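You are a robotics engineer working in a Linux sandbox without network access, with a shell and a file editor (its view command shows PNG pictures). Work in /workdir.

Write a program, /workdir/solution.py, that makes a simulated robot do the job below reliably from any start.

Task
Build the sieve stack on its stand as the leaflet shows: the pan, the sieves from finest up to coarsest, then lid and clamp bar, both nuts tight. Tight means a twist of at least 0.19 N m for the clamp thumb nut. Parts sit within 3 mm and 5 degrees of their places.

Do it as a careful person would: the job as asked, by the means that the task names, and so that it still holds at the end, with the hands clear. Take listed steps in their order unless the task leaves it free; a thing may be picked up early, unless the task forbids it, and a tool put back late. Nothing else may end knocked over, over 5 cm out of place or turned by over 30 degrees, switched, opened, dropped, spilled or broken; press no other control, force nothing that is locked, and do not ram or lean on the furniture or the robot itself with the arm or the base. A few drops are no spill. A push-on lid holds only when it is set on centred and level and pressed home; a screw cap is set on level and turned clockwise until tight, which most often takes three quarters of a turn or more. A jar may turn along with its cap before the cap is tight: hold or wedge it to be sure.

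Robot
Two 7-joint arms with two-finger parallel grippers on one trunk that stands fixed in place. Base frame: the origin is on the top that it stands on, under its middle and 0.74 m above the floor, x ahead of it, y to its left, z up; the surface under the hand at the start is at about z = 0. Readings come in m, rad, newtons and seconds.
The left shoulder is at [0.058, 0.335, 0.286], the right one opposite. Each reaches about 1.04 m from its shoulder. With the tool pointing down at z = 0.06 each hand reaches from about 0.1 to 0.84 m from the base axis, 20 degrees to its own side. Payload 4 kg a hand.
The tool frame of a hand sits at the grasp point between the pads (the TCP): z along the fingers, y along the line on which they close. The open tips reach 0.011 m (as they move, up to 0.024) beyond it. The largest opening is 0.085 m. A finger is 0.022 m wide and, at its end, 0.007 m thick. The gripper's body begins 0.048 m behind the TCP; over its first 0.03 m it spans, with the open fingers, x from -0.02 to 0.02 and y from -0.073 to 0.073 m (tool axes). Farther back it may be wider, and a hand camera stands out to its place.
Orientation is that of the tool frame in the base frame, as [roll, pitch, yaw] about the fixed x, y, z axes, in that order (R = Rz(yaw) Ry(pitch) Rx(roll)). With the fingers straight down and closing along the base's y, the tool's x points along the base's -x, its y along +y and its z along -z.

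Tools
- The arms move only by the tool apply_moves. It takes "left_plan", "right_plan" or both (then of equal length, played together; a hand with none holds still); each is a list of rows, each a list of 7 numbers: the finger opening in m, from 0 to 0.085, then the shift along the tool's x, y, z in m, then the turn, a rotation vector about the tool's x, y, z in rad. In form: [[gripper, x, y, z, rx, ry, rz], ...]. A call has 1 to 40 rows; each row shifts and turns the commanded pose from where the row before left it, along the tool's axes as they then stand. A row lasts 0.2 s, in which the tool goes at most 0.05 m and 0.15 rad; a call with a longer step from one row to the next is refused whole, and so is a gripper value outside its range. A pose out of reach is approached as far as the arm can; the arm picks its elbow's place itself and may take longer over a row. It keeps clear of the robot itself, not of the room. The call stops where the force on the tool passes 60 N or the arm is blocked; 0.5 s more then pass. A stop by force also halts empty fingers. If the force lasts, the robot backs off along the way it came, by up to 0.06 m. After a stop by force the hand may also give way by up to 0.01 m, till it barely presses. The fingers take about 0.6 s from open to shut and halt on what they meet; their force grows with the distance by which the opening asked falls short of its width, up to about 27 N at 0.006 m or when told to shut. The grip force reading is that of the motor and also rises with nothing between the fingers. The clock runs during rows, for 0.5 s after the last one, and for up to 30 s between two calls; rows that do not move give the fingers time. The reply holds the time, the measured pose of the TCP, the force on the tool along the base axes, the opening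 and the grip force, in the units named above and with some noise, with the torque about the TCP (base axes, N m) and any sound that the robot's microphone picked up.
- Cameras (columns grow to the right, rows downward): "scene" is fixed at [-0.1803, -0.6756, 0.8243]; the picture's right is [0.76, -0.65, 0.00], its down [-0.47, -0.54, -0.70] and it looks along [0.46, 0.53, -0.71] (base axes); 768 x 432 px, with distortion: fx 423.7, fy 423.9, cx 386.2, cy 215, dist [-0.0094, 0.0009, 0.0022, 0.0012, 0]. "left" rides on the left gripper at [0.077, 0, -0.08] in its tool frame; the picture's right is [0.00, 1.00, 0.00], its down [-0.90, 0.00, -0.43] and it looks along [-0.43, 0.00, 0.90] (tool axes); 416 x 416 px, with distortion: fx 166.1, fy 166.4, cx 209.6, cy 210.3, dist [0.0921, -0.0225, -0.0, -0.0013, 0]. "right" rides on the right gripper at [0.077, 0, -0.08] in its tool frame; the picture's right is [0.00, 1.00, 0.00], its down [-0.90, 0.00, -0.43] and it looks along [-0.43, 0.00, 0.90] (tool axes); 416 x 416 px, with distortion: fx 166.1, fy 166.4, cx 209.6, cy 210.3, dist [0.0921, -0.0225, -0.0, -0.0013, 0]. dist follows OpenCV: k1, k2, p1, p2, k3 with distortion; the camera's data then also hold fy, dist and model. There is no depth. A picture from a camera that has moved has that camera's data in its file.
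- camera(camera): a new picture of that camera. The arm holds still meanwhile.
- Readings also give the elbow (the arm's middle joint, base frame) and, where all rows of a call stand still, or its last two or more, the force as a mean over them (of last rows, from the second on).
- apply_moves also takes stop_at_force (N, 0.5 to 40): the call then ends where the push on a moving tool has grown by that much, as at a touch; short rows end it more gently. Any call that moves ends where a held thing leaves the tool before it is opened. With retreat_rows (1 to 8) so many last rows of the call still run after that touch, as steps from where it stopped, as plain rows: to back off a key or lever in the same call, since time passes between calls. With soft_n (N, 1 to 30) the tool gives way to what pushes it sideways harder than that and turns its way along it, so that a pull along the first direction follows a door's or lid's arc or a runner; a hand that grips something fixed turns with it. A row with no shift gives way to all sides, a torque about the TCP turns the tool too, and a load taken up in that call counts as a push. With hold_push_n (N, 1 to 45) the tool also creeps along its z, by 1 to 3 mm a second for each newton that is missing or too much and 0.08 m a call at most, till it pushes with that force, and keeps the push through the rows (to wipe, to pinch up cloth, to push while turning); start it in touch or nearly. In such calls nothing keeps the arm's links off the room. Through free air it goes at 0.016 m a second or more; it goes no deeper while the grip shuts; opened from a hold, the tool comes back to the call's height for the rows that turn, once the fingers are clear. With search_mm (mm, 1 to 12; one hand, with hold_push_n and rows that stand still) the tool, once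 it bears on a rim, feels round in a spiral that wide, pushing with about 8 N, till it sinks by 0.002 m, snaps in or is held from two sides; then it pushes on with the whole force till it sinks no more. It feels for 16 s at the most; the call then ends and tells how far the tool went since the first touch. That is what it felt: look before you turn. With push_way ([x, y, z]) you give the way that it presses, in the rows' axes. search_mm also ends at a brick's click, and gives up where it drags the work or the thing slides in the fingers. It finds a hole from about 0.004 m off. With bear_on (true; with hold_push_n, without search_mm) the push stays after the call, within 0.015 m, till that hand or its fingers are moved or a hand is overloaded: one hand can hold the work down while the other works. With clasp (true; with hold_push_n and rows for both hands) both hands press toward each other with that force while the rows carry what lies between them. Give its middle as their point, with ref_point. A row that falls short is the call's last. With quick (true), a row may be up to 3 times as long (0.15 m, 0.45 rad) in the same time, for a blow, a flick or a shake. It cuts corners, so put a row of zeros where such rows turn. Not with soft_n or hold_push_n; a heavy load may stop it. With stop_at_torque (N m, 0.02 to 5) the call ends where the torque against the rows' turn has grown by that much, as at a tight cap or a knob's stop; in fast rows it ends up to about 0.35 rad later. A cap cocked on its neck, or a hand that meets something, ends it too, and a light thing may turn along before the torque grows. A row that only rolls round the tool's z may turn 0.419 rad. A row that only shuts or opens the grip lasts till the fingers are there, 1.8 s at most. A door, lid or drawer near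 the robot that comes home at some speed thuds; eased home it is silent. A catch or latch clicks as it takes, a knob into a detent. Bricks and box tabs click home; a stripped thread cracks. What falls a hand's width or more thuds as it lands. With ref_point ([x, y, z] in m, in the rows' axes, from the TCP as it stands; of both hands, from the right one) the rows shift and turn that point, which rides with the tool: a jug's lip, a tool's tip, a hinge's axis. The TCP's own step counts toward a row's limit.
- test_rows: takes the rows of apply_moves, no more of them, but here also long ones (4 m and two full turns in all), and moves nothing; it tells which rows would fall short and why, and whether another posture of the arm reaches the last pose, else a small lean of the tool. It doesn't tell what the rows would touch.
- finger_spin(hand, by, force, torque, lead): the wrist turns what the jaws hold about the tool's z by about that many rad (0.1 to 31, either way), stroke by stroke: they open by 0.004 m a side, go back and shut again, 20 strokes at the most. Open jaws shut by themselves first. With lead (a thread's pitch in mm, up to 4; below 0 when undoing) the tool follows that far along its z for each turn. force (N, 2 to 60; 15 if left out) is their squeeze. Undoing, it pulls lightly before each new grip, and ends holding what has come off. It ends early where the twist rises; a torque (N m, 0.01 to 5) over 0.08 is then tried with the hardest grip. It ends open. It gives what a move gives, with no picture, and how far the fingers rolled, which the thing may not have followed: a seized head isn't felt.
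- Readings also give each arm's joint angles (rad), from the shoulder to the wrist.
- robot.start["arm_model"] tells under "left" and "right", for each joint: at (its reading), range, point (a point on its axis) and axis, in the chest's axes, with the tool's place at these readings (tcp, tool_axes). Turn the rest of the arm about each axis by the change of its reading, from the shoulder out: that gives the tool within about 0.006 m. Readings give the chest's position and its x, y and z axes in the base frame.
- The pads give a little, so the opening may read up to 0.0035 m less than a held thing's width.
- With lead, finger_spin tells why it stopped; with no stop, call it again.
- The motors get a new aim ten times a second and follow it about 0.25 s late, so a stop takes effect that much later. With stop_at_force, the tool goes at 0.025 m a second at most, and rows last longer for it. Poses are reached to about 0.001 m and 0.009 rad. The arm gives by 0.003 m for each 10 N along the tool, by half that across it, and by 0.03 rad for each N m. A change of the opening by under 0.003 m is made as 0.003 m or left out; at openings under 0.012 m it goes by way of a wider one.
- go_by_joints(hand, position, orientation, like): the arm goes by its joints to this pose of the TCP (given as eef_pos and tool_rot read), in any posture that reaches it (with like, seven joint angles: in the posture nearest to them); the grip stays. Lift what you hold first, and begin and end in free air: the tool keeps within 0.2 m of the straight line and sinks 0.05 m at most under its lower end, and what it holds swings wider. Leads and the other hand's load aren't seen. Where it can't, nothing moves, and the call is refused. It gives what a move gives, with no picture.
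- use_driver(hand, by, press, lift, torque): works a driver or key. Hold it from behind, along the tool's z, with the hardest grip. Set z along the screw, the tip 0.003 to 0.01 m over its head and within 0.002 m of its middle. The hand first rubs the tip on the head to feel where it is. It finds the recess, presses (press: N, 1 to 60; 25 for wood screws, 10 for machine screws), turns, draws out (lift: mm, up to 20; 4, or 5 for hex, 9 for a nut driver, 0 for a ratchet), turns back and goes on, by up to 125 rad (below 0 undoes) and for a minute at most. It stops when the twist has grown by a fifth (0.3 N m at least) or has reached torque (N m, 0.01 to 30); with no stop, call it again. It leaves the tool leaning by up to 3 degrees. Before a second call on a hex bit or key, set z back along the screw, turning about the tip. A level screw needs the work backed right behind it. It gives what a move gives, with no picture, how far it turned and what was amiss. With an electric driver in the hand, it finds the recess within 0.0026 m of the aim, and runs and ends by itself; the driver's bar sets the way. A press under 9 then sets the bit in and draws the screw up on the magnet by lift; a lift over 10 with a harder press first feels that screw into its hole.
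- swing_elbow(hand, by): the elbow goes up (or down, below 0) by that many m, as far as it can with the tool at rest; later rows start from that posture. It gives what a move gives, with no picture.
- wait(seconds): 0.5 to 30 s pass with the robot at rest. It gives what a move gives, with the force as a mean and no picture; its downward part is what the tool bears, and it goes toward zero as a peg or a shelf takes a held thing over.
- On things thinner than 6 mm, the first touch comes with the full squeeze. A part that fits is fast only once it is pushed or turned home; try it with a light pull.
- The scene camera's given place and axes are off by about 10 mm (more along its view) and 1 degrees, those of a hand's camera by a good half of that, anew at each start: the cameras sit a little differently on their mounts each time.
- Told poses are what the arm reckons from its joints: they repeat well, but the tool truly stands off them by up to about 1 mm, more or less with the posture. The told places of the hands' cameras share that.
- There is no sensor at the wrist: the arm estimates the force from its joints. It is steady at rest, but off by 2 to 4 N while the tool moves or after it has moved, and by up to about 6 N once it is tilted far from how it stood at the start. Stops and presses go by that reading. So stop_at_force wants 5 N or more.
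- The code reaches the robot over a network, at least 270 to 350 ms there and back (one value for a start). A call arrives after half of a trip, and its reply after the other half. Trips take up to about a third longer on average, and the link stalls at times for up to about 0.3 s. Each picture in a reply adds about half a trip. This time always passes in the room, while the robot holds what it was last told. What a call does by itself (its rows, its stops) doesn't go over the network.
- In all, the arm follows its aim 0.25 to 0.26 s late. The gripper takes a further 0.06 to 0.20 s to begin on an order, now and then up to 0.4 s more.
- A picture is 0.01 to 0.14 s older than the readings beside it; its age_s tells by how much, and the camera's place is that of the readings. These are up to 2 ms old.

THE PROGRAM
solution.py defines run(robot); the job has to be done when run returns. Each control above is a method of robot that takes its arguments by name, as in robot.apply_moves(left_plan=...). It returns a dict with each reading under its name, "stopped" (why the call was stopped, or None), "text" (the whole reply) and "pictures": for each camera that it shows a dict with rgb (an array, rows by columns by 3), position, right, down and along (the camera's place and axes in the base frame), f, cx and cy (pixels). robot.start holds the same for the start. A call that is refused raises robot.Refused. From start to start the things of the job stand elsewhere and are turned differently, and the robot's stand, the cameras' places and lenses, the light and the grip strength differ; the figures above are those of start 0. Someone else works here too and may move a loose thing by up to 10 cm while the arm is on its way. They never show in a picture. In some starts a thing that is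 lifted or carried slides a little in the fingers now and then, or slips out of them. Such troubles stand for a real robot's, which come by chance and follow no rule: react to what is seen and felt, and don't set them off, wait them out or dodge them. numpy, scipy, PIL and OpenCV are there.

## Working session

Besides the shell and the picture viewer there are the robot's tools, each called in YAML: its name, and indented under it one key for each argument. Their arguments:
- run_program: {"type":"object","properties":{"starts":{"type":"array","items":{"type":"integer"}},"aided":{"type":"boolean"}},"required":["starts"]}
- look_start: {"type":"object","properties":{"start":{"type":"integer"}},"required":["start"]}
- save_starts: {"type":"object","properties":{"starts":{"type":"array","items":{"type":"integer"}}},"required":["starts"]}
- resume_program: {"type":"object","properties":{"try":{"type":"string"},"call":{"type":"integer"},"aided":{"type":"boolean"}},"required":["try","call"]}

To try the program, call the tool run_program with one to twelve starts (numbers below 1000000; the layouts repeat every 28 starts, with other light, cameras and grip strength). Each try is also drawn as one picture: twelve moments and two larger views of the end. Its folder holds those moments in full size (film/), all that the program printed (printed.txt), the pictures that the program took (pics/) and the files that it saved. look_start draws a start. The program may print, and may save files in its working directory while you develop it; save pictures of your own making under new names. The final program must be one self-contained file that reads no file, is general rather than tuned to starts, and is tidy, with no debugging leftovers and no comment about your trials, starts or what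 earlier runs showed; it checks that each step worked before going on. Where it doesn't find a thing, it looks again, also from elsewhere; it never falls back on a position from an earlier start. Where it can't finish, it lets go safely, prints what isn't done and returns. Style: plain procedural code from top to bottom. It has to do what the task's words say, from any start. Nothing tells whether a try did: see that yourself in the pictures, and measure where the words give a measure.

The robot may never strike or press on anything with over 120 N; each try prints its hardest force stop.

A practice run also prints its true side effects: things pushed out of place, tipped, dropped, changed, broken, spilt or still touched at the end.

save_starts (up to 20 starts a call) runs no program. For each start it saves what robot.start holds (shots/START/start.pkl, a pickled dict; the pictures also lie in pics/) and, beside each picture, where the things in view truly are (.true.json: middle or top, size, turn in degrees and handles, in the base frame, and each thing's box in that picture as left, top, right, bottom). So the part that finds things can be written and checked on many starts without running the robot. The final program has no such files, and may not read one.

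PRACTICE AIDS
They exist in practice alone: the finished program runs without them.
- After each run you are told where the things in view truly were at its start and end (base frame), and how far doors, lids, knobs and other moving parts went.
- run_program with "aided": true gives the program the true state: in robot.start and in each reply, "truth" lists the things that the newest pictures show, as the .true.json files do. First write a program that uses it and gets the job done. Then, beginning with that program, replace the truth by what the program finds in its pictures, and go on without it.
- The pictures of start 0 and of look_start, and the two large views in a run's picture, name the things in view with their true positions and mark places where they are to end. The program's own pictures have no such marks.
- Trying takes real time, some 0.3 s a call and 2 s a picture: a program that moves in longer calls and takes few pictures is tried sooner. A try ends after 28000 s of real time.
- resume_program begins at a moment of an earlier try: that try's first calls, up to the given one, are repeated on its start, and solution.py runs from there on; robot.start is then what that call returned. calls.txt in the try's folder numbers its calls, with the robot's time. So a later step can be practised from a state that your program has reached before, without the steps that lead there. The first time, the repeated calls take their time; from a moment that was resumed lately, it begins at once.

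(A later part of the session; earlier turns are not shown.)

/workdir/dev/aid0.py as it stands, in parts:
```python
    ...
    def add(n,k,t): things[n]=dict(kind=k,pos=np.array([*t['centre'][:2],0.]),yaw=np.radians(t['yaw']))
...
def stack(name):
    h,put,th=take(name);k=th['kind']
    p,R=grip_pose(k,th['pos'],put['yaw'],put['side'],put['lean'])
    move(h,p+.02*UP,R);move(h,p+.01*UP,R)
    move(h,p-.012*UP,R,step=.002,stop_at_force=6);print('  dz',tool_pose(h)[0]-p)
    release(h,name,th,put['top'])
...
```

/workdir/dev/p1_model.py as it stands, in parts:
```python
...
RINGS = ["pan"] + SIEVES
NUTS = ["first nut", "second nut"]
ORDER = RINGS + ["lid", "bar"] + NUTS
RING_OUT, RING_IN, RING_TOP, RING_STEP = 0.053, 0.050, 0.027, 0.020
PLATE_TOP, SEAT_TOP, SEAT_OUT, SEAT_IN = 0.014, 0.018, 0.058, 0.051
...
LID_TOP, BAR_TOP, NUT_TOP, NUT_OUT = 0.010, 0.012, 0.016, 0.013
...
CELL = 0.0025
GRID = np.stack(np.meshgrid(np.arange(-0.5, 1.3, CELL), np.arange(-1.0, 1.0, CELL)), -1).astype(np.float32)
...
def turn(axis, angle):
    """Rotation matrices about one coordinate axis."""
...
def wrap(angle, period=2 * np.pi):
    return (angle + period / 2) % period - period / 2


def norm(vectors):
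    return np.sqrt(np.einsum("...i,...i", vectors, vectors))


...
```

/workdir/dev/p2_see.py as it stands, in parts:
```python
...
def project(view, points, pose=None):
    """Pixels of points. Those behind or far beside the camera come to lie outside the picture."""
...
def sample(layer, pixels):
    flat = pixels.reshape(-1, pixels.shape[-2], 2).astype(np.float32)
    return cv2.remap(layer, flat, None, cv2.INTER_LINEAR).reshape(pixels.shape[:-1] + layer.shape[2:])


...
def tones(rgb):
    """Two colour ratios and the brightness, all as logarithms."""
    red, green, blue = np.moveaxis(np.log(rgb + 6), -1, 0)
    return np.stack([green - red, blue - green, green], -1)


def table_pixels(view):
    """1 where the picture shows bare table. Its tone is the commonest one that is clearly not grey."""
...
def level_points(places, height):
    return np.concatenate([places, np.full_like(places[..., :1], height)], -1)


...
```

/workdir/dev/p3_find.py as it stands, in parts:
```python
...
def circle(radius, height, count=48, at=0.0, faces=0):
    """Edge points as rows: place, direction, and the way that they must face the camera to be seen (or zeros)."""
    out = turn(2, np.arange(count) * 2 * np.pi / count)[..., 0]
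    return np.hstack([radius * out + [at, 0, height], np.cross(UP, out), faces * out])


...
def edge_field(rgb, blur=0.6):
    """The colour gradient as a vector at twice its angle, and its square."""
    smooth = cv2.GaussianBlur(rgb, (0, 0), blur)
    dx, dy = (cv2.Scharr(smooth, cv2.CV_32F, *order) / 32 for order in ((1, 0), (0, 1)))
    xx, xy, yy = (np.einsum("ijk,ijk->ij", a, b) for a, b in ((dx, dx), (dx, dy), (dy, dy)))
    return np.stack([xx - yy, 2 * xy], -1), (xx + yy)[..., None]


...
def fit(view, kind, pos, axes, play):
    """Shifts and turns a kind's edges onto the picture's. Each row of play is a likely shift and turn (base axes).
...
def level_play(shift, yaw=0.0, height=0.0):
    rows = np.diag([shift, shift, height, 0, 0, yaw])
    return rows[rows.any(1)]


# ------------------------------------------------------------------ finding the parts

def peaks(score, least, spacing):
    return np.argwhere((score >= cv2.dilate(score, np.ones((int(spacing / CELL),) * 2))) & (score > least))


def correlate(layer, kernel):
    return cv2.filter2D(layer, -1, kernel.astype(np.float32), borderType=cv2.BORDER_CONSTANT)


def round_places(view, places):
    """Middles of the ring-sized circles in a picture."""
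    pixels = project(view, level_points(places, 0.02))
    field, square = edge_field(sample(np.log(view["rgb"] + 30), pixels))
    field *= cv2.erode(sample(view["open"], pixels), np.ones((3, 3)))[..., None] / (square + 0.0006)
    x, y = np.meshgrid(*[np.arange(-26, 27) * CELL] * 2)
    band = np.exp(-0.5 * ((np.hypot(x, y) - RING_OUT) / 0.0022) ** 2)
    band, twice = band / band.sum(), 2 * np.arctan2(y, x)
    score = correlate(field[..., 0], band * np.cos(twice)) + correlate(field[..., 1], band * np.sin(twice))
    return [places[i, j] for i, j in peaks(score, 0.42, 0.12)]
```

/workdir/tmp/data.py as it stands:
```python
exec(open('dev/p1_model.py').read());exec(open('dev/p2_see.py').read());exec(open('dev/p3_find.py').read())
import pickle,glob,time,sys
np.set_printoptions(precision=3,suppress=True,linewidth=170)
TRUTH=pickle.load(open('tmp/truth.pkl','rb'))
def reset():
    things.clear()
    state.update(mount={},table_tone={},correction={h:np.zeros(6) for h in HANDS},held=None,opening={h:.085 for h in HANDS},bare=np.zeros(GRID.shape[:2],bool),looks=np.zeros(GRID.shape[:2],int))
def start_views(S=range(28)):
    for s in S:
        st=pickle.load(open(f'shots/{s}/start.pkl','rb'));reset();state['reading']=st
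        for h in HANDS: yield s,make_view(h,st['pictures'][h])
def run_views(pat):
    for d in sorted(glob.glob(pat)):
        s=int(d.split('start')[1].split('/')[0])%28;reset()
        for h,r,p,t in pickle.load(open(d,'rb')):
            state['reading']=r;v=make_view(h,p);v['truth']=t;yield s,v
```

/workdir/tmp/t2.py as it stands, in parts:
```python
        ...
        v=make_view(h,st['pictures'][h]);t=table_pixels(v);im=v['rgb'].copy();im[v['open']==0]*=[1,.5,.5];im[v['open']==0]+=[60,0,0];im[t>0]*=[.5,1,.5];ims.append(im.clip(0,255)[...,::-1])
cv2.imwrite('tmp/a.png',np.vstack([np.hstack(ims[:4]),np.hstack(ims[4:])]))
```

```bash
cd /workdir; python - <<'E'
s=open('dev/p3_find.py').read()
a=s.index('# ------------------------------------------------------------------ finding the parts')
s=s[:a]+'''# ------------------------------------------------------------------ finding the parts

ROUND = RINGS + ["lid", "stand"]
# The colour ratios of each sieve's wall, from grey.
WALL_TONE = {"purple": (-0.19, 0.3), "yellow": (-0.09, -0.48), "blue": (0.24, 0.31), "orange": (-0.36, -0.35),
             "green": (0.37, -0.27), "red": (-0.55, -0.03)}
KERNEL_X, KERNEL_Y = np.meshgrid(*[np.arange(-48, 49) * CELL] * 2)


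def kind_of(name):
    return "ring" if name in RINGS else "nut" if name in NUTS else name


def peaks(score, least, spacing):
    found = np.argwhere((score >= cv2.dilate(score, np.ones((spacing, spacing)))) & (score > least))
    return [tuple(cell) for i, cell in enumerate(found) if not (norm(found[:i] - cell) < spacing / 2).any()]


def mean_under(layer, shape, factor=1):
    return cv2.filter2D(layer, -1, (factor * shape / shape.sum()).astype(np.float32), borderType=cv2.BORDER_CONSTANT)


def guesses(view, table):
    """Kind, rough place and yaw of whatever looks like a part in the picture."""
    near = abs(GRID - view["place"][:2]) < 0.6
    places = GRID[near[:, 0, 1]][:, near[0, :, 0]]
    pixels = project(view, level_points(places, 0.016))
    rgb, clear, bare = sample(view["rgb"], pixels), sample(view["open"], pixels), sample(table, pixels)
    radius, twice = np.hypot(KERNEL_X, KERNEL_Y), 2 * np.arctan2(KERNEL_Y, KERNEL_X)

    field, square = edge_field(np.log(rgb + 30))
    field *= cv2.erode(clear, np.ones((3, 3)))[..., None] / (square + 0.0006)
    band = np.exp(-0.5 * ((radius - RING_OUT) / 0.0022) ** 2)
    score = mean_under(field[..., 0], band, np.cos(twice)) + mean_under(field[..., 1], band, np.sin(twice))
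    found = [("ring", places[cell], 0.0) for cell in peaks(score, 0.42, 48)]

    score = mean_under(clear - bare, radius < 0.012) + mean_under(bare, abs(radius - 0.027) < 0.004)
    found += [("nut", places[cell], 0.0) for cell in peaks(score, 1.5, 16)]

    light = ((clear - bare) * (tones(rgb)[..., 2] > view["table_tone"][2] - 0.2))[::2, ::2]
    yaws, scores = np.arange(24) * np.pi / 24, []
    for yaw in yaws:
        along, across = (abs(KERNEL_X * np.cos(a) + KERNEL_Y * np.sin(a))[::2, ::2] for a in (yaw, yaw + np.pi / 2))
        outside = np.maximum(along - 0.104, across - 0.018)
        scores.append(mean_under(light, outside < -0.003) - mean_under(light, abs(outside - 0.011) < 0.005))
    best = np.argmax(scores, 0)
    return found + [("bar", places[::2, ::2][cell], yaws[best[cell]]) for cell in peaks(np.max(scores, 0), 0.62, 40)]


def share(view, layer, points):
    """Mean of a layer over those of the points that are in view."""
    pixels = project(view, points)
    clear = sample(view["open"], pixels)
    return float((sample(layer, pixels) * clear).sum() / max(clear.sum(), 1))


def round_misfits(view, table, pos):
    """How little the circle of a ring at pos looks like each of the round parts."""
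    tone = tones(view["rgb"]) - view["table_tone"] + [0.17, 0, 0]
    wall = np.vstack([circle(0.0515, RING_TOP), circle(RING_IN, 0.021, faces=-1), circle(RING_OUT, 0.021, faces=1)])
    way = view["place"] - pos - wall[:, :3]
    pixels = project(view, pos + wall[np.einsum("ij,ij->i", wall[:, 6:], way) >= 0.15 * norm(way) * norm(wall[:, 6:]), :3])
    wall = sample(tone, pixels)[sample(view["open"], pixels) > 0.5]
    colour, dark = np.median(wall[:, :2], 0), np.clip(-(np.percentile(wall[:, 2], 25) + 0.2) / 0.25, 0, 1)
    inside = np.stack(np.meshgrid(*[np.arange(-0.03, 0.0301, 0.0015)] * 2), -1)
    light = sample(tone, project(view, pos + level_points(inside, 0.012)))[..., 2]
    knob = np.clip((np.median(light) - np.percentile(light[norm(inside) < 0.016], 15) - 0.2) / 0.5, 0, 1)
    mesh = np.clip(np.log(np.median(abs(light - cv2.GaussianBlur(light, (0, 0), 2))) / 0.004 + 1e-6) / 1.3, 0, 1)
    plate = np.clip((0.6 - share(view, table, pos + circle(0.068, 0.012)[:, :3])) / 0.25, 0, 1)
    grey = norm(colour) / 0.2
    misfits = {"black": grey + 1 - dark + knob, "pan": grey + dark + knob + mesh, "white": grey + dark + knob + 1 - mesh,
               "lid": grey + 1 - knob, "stand": grey + knob + 2 - 3 * plate}
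    for name, usual in WALL_TONE.items():
        usual = np.array(usual)
        misfits[name] = norm(colour - usual * np.clip(colour @ usual / (usual @ usual), 0.6, 2)) / 0.2
    return np.minimum([misfits[name] + plate for name in ROUND], 2)


def sightings(view):
    """The parts that a picture shows on the table."""
    table, found = table_pixels(view), []
    for kind, place, yaw in guesses(view, table):
        pos, axes, match, seen = fit(view, kind, np.r_[place, 0.0], turn(2, yaw), level_play(0.012, 0.1 * (kind == "bar")))
        distance = norm(pos - view["place"])
        if match < 0.55 or seen < 0.7 or distance > 0.75:
            continue
        misfits = np.zeros(1)
        if kind == "ring":
            misfits = round_misfits(view, table, pos)
            best = ROUND[np.argmin(misfits)]
            if best in ("lid", "stand"):
                height = LID_TOP if best == "lid" else SEAT_TOP
                pos = pos + (pos - view["place"]) * [1, 1, 0] * (RING_TOP - height) / (view["place"][2] - RING_TOP)
                yaws = np.arange(12) * np.pi / 12 if best == "stand" else [0]
                pos, axes, match, _ = max((fit(view, best, pos, turn(2, yaw), level_play(0.004, 0.1 * (best == "stand")))
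                                           for yaw in yaws), key=lambda result: result[2])
        found.append(dict(kind=kind, pos=pos, yaw=np.arctan2(axes[1, 0], axes[0, 0]), misfits=misfits, view=view,
                          weight=(match * seen * view["place"][2] / distance) ** 2 / distance ** 2))
    return found
'''
open('dev/p3_find.py','w').write(s)
E
cat > tmp/t3.py <<'E'
exec(open('tmp/data.py').read())
import itertools
out=[];t0=time.time();n=0;miss=[];tot={}
for s,v in itertools.chain(start_views(),run_views('runs/012*/views.pkl')):
    n+=1;got=set()
    for o in sightings(v):
        pos=o['pos'];name=min(TRUTH[s],key=lambda k:norm(TRUTH[s][k][0]-pos[:2]));e=norm(TRUTH[s][name][0]-pos[:2])
        if e>.04 or (o['kind']!='ring' and o['kind']!=kind_of(name)): name='false'
        got.add(name)
        t=np.arange(-.075,.075,.0015);X,Y=np.meshgrid(t,t);crop=sample(v['rgb'],project(v,np.stack([X+pos[0],Y+pos[1],0*X+.016],-1)))
        o.update(name=name,e=e,s=s,crop=crop,view=None,dy=0 if name=='false' else wrap(o['yaw']-TRUTH[s][name][1],np.pi));out.append(o)
    for name,(c,y) in TRUTH[s].items():
        r=.11 if name=='bar' else .03 if 'nut' in name else .055
        if name!='leaflet' and sample(v['open'],project(v,circle(r,.02)[:,:3]+[*c,0])).mean()>.95 and norm(np.r_[c,0]-v['place'])<.65:
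            tot[name]=tot.get(name,0)+1
            if name not in got:
                t=np.arange(-.075,.075,.0015)*(1.6 if name=='bar' else 1);X,Y=np.meshgrid(t,t);miss.append((s,name,sample(v['rgb'],project(v,np.stack([X+c[0],Y+c[1],0*X+.016],-1)))))
print((time.time()-t0)/n,tot,[m[:2] for m in miss])
bad=[]
for name in ORDER+['stand']:
    L=[o for o in out if o['name']==name]
    tx=''
    if name in ROUND:
        own=np.array([o['misfits'][ROUND.index(name)] for o in L]);oth=np.array([np.delete(o['misfits'],ROUND.index(name)).min() for o in L])
        tx=f"own {np.percentile(own,[50,90,100])} margin {np.percentile(oth-own,[0,10,50])}";bad+=[o['crop'] for o,a,b in zip(L,own,oth) if a>b]
    if name in('bar','stand'): tx+=str(np.percentile([abs(o['dy']) for o in L],[50,90,100]))
    print(name,len(L),np.percentile([o['e'] for o in L],[50,90,100]),tx)
F=[o for o in out if o['name']=='false'];print([(o['s'],o['kind'],round(float(o['weight']),1),o['misfits'].min().round(1)) for o in F])
rows=[]
for L in (bad,[m[2] for m in miss],[o['crop'] for o in F]):
    for k in range(0,min(len(L),32),16): rows.append(np.hstack(L[k:k+16]+[np.zeros((100,100,3))]*(16-len(L[k:k+16]))))
cv2.imwrite('tmp/a.png',np.vstack(rows).clip(0,255).astype(np.uint8)[...,::-1])
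E
python tmp/t3.py | sed 's/np.float64//g'
```

```text
0.6273126025994619 {'black': 32, 'yellow': 34, 'red': 45, 'stand': 67, 'orange': 37, 'second nut': 44, 'white': 43, 'pan': 28, 'lid': 22, 'blue': 24, 'green': 24, 'bar': 22, 'first nut': 24, 'purple': 20} []
pan 38 [0.008 0.015 0.024] own [0.201 0.943 2.   ] margin [-1.248 -0.094  0.833]
purple 31 [0.005 0.013 0.016] own [0.072 0.148 0.231] margin [1.026 1.276 1.713]
yellow 39 [0.006 0.01  0.016] own [0.078 0.177 0.249] margin [0.408 1.104 1.411]
blue 27 [0.007 0.011 0.017] own [0.164 0.34  0.427] margin [0.525 0.663 1.596]
orange 46 [0.008 0.013 0.02 ] own [0.138 0.309 0.488] margin [0.504 0.729 1.216]
black 46 [0.006 0.009 0.012] own [0.293 0.449 0.573] margin [0.347 0.558 0.788]
green 38 [0.008 0.014 0.036] own [0.059 0.148 0.78 ] margin [0.251 1.545 1.933]
white 57 [0.006 0.011 0.016] own [0.264 0.632 0.816] margin [-0.406  0.219  0.762]
red 61 [0.006 0.012 0.019] own [0.023 0.047 0.127] margin [1.129 1.492 1.797]
lid 31 [0.006 0.01  0.012] own [0.178 0.406 0.844] margin [0.177 0.628 0.823]
bar 65 [0.006 0.011 0.02 ] [0.007 0.019 0.03 ]
first nut 44 [0.007 0.013 0.022] 
second nut 54 [0.006 0.01  0.019] 
stand 77 [0.006 0.012 0.019] own [0.285 0.335 0.413] margin [1.    1.    1.258][0.008 0.02  0.039]
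[(3, 'nut', 1.5, (0.0)), (3, 'nut', 1.5, (0.0)), (5, 'nut', 1.6, (0.0)), (5, 'nut', 1.6, (0.0)), (5, 'nut', 0.8, (0.0)), (5, 'nut', 0.8, (0.0)), (6, 'nut', 1.6, (0.0)), (6, 'nut', 1.6, (0.0)), (6, 'nut', 1.3, (0.0)), (6, 'nut', 1.3, (0.0)), (7, 'nut', 0.9, (0.0)), (7, 'nut', 0.9, (0.0)), (7, 'nut', 2.0, (0.0)), (7, 'nut', 2.0, (0.0)), (9, 'nut', 1.9, (0.0)), (9, 'nut', 1.9, (0.0)), (9, 'nut', 0.9, (0.0)), (9, 'nut', 0.9, (0.0)), (10, 'nut', 2.2, (0.0)), (10, 'nut', 2.2, (0.0)), (10, 'nut', 1.5, (0.0)), (10, 'nut', 1.5, (0.0)), (11, 'nut', 1.1, (0.0)), (11, 'nut', 1.1, (0.0)), (11, 'nut', 1.5, (0.0)), (11, 'nut', 1.4, (0.0)), (12, 'nut', 1.1, (0.0)), (12, 'nut', 1.1, (0.0)), (12, 'nut', 2.2, (0.0)), (12, 'nut', 2.2, (0.0)), (13, 'nut', 1.4, (0.0)), (13, 'nut', 1.4, (0.0)), (15, 'nut', 1.5, (0.0)), (15, 'nut', 1.5, (0.0)), (15, 'nut', 1.1, (0.0)), (15, 'nut', 1.1, (0.0)), (16, 'nut', 2.2, (0.0)), (16, 'nut', 2.2, (0.0)), (17, 'nut', 1.4, (0.0)), (17, 'nut', 1.4, (0.0)), (17, 'nut', 1.3, (0.0)), (17, 'nut', 1.3, (0.0)), (18, 'nut', 1.2, (0.0)), (18, 'nut', 1.2, (0.0)), (18, 'nut', 1.9, (0.0)), (18, 'nut', 1.9, (0.0)), (19, 'nut', 1.2, (0.0)), (19, 'nut', 0.7, (0.0)), (19, 'nut', 0.7, (0.0)), (20, 'nut', 1.9, (0.0)), (21, 'nut', 2.0, (0.0)), (21, 'nut', 2.0, (0.0)), (21, 'nut', 0.9, (0.0)), (21, 'nut', 0.9, (0.0)), (22, 'nut', 0.9, (0.0)), (22, 'nut', 1.9, (0.0)), (22, 'nut', 1.9, (0.0)), (23, 'nut', 0.9, (0.0)), (23, 'nut', 0.9, (0.0)), (24, 'nut', 1.7, (0.0)), (24, 'nut', 1.7, (0.0)), (24, 'nut', 1.0, (0.0)), (24, 'nut', 1.0, (0.0)), (25, 'nut', 1.4, (0.0)), (25, 'nut', 1.4, (0.0)), (26, 'nut', 1.0, (0.0)), (26, 'nut', 1.0, (0.0)), (26, 'nut', 1.7, (0.0)), (26, 'nut', 1.7, (0.0)), (27, 'nut', 1.2, (0.0)), (27, 'nut', 1.2, (0.0)), (1, 'nut', 0.5, (0.0)), (1, 'nut', 1.4, (0.0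)), (1, 'nut', 1.4, (0.0)), (1, 'nut', 1.5, (0.0)), (1, 'nut', 1.5, (0.0)), (1, 'nut', 0.3, (0.0)), (1, 'ring', 0.3, (0.6)), (1, 'nut', 1.2, (0.0)), (11, 'nut', 1.1, (0.0)), (11, 'nut', 1.1, (0.0)), (11, 'nut', 1.4, (0.0)), (11, 'nut', 1.4, (0.0)), (11, 'nut', 0.5, (0.0)), (11, 'nut', 0.9, (0.0)), (11, 'nut', 1.3, (0.0)), (14, 'nut', 1.9, (0.0)), (14, 'nut', 1.9, (0.0)), (14, 'nut', 2.4, (0.0)), (14, 'nut', 2.4, (0.0)), (14, 'nut', 0.2, (0.0)), (14, 'nut', 0.3, (0.0)), (14, 'nut', 1.1, (0.0)), (17, 'nut', 1.4, (0.0)), (17, 'nut', 1.4, (0.0)), (17, 'nut', 1.3, (0.0)), (17, 'nut', 1.3, (0.0)), (17, 'nut', 1.4, (0.0)), (17, 'nut', 1.4, (0.0)), (17, 'nut', 0.5, (0.0)), (17, 'nut', 1.5, (0.0)), (17, 'nut', 0.8, (0.0)), (17, 'nut', 1.5, (0.0)), (17, 'nut', 1.3, (0.0)), (17, 'nut', 1.3, (0.0))]
```

View /workdir/tmp/a.png

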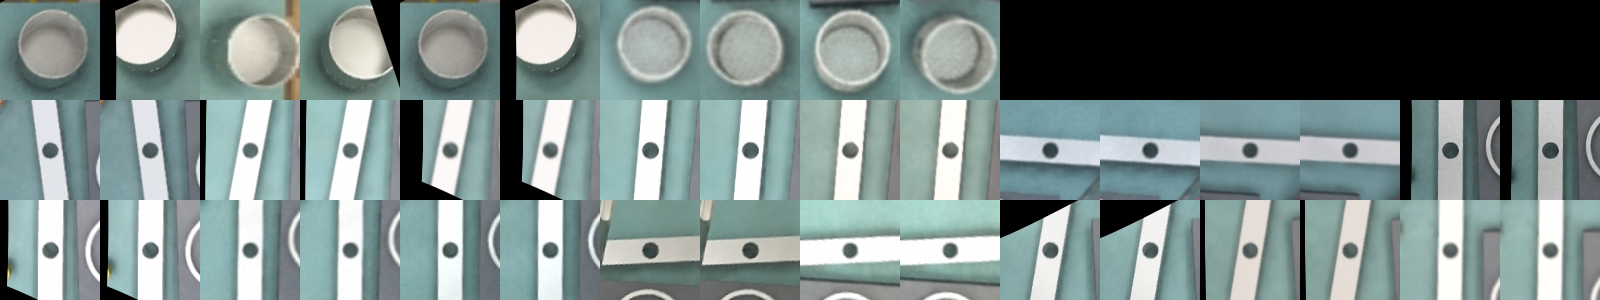

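```bash
cd /workdir; python - <<'E'
s=open('dev/p3_find.py').read()
s=s.replace("""        if kind == "nut" and share(view, table, pos + circle(0.009, NUT_TOP)[:, :3]) > 0.3:
            continue
""","""        if kind == "nut" and np.diff([share(view, table, pos + circle(r, NUT_TOP)[:, :3]) for r in (0.009, 0.02)]) < 0.5:
            continue
""")
open('dev/p3_find.py','w').write(s)
E
python tmp/t3.py | sed 's/np.float64//g' | cut -c1-400 | sed -n '1p;13,$p'; ./build.sh dev
```

```text
0.7025822043418884 {'black': 32, 'yellow': 34, 'red': 45, 'stand': 67, 'orange': 37, 'second nut': 44, 'white': 43, 'pan': 28, 'lid': 22, 'blue': 24, 'green': 24, 'bar': 22, 'first nut': 24, 'purple': 20} []
first nut 44 [0.007 0.013 0.022] 
second nut 55 [0.006 0.01  0.019] 
stand 81 [0.006 0.012 0.019] own [0.281 0.335 0.402] margin [1.    1.    1.277][0.007 0.019 0.041]
[(1, 'ring', 0.2, (1.2)), (1, 'ring', 0.3, (0.5))]
1343 tmp/clean.py
```

run_program:
  starts: [19,1,0]
  aided: true

```text
start 19: the program ran to its end; ended at 1209 s after 659 calls; force stops 0; side effects: none; picture: runs/013_start19/film.png
truly, at the start (base frame, m): sieve stand middle [0.418, 0.001, 0.117], turned -90.0 degrees; receiver pan middle [0.414, -0.494, 0.014], turned -142.0 degrees; small test sieve middle [0.258, 0.18, 0.014], turned -92.0 degrees; small test sieve middle [0.4, -0.326, 0.014], turned -85.0 degrees; small test sieve middle [0.292, 0.315, 0.014], turned -101.0 degrees; small test sieve middle [0.12, -0.13, 0.014], turned 21.0 degrees; small test sieve middle [0.469, 0.331, 0.014], turned -173.0 degrees; small test sieve middle [0.207, -0.33, 0.014], turned 12.0 degrees; small test sieve middle [0.39, 0.178, 0.014], turned -90.0 degrees; small test sieve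 middle [0.392, -0.193, 0.014], turned -94.0 degrees; sieve lid middle [0.295, 0.46, 0.016], turned 2.0 degrees; clamp bar middle [0.246, 0.001, 0.006], turned -91.0 degrees; clamp thumb nut middle [0.293, -0.188, 0.008], turned -96.0 degrees; clamp thumb nut middle [0.119, 0.021, 0.008], turned -172.0 degrees; leaflet middle [0.644, -0.274, 0.133], turned -78.0 degrees
truly, at the end (base frame, m): sieve stand middle [0.418, 0.001, 0.117], turned -90.0 degrees; receiver pan middle [0.419, 0.002, 0.028], turned -39.0 degrees; small test sieve middle [0.42, 0.003, 0.047], turned -59.0 degrees; small test sieve middle [0.42, 0.003, 0.067], turned -67.0 degrees; small test sieve middle [0.421, 0.003, 0.087], turned -82.0 degrees; small test sieve middle [0.422, 0.003, 0.107], turned 152.0 degrees; small test sieve middle [0.422, 0.002, 0.127], turned -112.0 degrees; small test sieve middle [0.422, 0.001, 0.147], turned 139.0 degrees; small test sieve middle [0.423, 0.001, 0.167], turned -128.0 degrees; small test sieve middle [0.424, 0.0, 0.187], turned -26.0 degrees; sieve lid middle [0.424, 0.0, 0.21], turned -29.0 degrees; clamp bar middle [0.62, 0.079, 0.006], turned -150.0 degrees; clamp thumb nut middle [0.293, -0.188, 0.008], turned -96.0 degrees; clamp thumb nut middle [0.119, 0.021, 0.008], turned -172.0 degrees; leaflet middle [0.644, -0.274, 0.133], turned -78.0 degrees
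the bar sticks on the rods; trying again
the bar sticks on the rods; trying again
the bar sticks on the rods; trying again
the bar sticks on the rods; trying again
the bar sticks on the rods; trying again
the bar sticks on the rods; trying again
the bar sticks on the rods; trying again
the bar sticks on the rods; trying again
Stopped: gave up on the bar. Not done: bar, first nut, second nut, tightening.

start 1: the program ran to its end; ended at 1080 s after 559 calls; force stops 0; side effects: none; picture: runs/013_start1/film.png
truly, at the start (base frame, m): sieve stand middle [0.336, 0.114, 0.117], turned 89.0 degrees; receiver pan middle [0.861, 0.034, 0.014], turned 156.0 degrees; small test sieve middle [0.216, -0.106, 0.014], turned 60.0 degrees; small test sieve middle [0.714, 0.079, 0.014], turned -1.0 degrees; small test sieve middle [-0.003, -0.149, 0.014], turned -9.0 degrees; small test sieve middle [0.525, -0.153, 0.014], turned 2.0 degrees; small test sieve middle [0.013, 0.166, 0.014], turned -20.0 degrees; small test sieve middle [0.676, -0.191, 0.014], turned 3.0 degrees; small test sieve middle [0.188, 0.096, 0.014], turned 0.0 degrees; small test sieve middle [0.522, 0.07, 0.014], turned -13.0 degrees; sieve lid middle [-0.157, -0.075, 0.016], turned -76.0 degrees; clamp bar middle [0.337, -0.152, 0.006], turned 83.0 degrees; clamp thumb nut middle [0.434, -0.105, 0.008], turned -34.0 degrees; clamp thumb nut middle [0.184, -0.268, 0.008], turned -28.0 degrees; leaflet middle [0.675, 0.287, 0.133], turned -9.0 degrees
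truly, at the end (base frame, m): sieve stand middle [0.335, 0.114, 0.117], turned 89.0 degrees; receiver pan middle [0.336, 0.114, 0.027], turned -57.0 degrees; small test sieve middle [0.335, 0.114, 0.047], turned 39.0 degrees; small test sieve middle [0.334, 0.114, 0.067], turned -24.0 degrees; small test sieve middle [0.334, 0.113, 0.087], turned -14.0 degrees; small test sieve middle [0.333, 0.113, 0.107], turned -48.0 degrees; small test sieve middle [0.332, 0.113, 0.127], turned 0.0 degrees; small test sieve middle [0.332, 0.113, 0.147], turned -85.0 degrees; small test sieve middle [0.332, 0.113, 0.167], turned -63.0 degrees; small test sieve middle [0.332, 0.113, 0.187], turned -37.0 degrees; sieve lid middle [0.333, 0.114, 0.21], turned 12.0 degrees; clamp bar middle [0.335, 0.114, 0.209], turned 89.0 degrees; clamp thumb nut middle [0.352, 0.213, 0.223], turned -54.0 degrees; clamp thumb nut middle [0.334, 0.026, 0.23], turned 20.0 degrees; leaflet middle [0.675, 0.287, 0.133], turned -9.0 degrees
what was taken for the pan is the purple; trying again
what was taken for the pan is the white; trying again
what was taken for the pan is the white; trying again
what was taken for the pan is the white; trying again
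the green slipped out of the fingers; trying again
no free way for the left arm; trying again
Stopped: the first nut doesn't show on its rod. Not done: tightening.

start 0: the program ran to its end; ended at 797 s after 427 calls; force stops 0; side effects: none; picture: runs/013_start0/film.png
truly, at the start (base frame, m): sieve stand middle [0.323, -0.017, 0.117], turned 0.0 degrees; receiver pan middle [0.292, -0.499, 0.014], turned -138.0 degrees; small test sieve middle [0.054, 0.152, 0.014], turned 75.0 degrees; small test sieve middle [0.324, -0.329, 0.014], turned -92.0 degrees; small test sieve middle [0.211, 0.35, 0.014], turned -18.0 degrees; small test sieve middle [0.034, -0.13, 0.014], turned 6.0 degrees; small test sieve middle [0.509, 0.246, 0.014], turned -173.0 degrees; small test sieve middle [0.183, -0.333, 0.014], turned 84.0 degrees; small test sieve middle [0.316, 0.17, 0.014], turned -144.0 degrees; small test sieve middle [0.354, -0.188, 0.014], turned -107.0 degrees; sieve lid middle [0.218, 0.505, 0.016], turned -3.0 degrees; clamp bar middle [0.177, 0.001, 0.006], turned -87.0 degrees; clamp thumb nut middle [0.158, 0.211, 0.008], turned 138.0 degrees; clamp thumb nut middle [0.083, 0.021, 0.008], turned 2.0 degrees; leaflet middle [0.564, -0.297, 0.133], turned -93.0 degrees
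truly, at the end (base frame, m): sieve stand middle [0.323, -0.017, 0.117], turned 0.0 degrees; receiver pan middle [0.324, -0.016, 0.028], turned 177.0 degrees; small test sieve middle [0.326, -0.016, 0.048], turned -94.0 degrees; small test sieve middle [0.327, -0.016, 0.067], turned 136.0 degrees; small test sieve middle [0.326, -0.016, 0.087], turned -74.0 degrees; small test sieve middle [0.327, -0.017, 0.127], turned 78.0 degrees; small test sieve middle [0.328, -0.017, 0.147], turned 30.0 degrees; small test sieve middle [0.329, -0.017, 0.167], turned -177.0 degrees; small test sieve middle [0.329, -0.018, 0.187], turned -54.0 degrees; sieve lid middle [0.329, -0.018, 0.21], turned -16.0 degrees; clamp bar middle [0.177, 0.001, 0.006], turned -87.0 degrees; clamp thumb nut middle [0.158, 0.211, 0.008], turned 138.0 degrees; clamp thumb nut middle [0.083, 0.021, 0.008], turned 2.0 degrees; leaflet middle [0.564, -0.297, 0.133], turned -93.0 degrees
the purple isn't where it was seen; trying again
no way to bring the bar to the stand; trying again
no way to bring the bar to the stand; trying again
no way to bring the bar to the stand; trying again
no way to bring the bar to the stand; trying again
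no way to bring the bar to the stand; trying again
no way to bring the bar to the stand; trying again
no way to bring the bar to the stand; trying again
no way to bring the bar to the stand; trying again
Stopped: gave up on the bar. Not done: bar, first nut, second nut, tightening.
```

```bash
cd /workdir && ls && ls runs && wc -l dev/*.py && cat build.sh
```

```text
build.sh
dev
pics
runs
shots
solution.py
start0
tmp
002_start1
004_start1
005_start1
006_start19
007_start19
008_start19
009_start19
010_start19
011_start19
012_start1
012_start11
012_start14
012_start17
013_start0
013_start1
013_start19
   70 dev/aid.py
   82 dev/aid0.py
   42 dev/aid1.py
   29 dev/ex2.py
   20 dev/ex3.py
    9 dev/ex4.py
   28 dev/ex5.py
  106 dev/exlib.py
  349 dev/p1_model.py
  144 dev/p2_see.py
  346 dev/p3_find.py
   72 dev/p4_grasp.py
  432 dev/p5_task.py
   32 dev/vis0.py
 1761 total
#!/bin/bash
cd /workdir; cat dev/p1_model.py dev/p2_see.py dev/p3_find.py dev/p4_grasp.py dev/p5_task.py > tmp/clean.py
if [ "$1" = final ]; then cp tmp/clean.py solution.py; else cat tmp/clean.py dev/aid.py $2 > solution.py; fi
python -m pyflakes tmp/clean.py 2>/dev/null; wc -l tmp/clean.py
```

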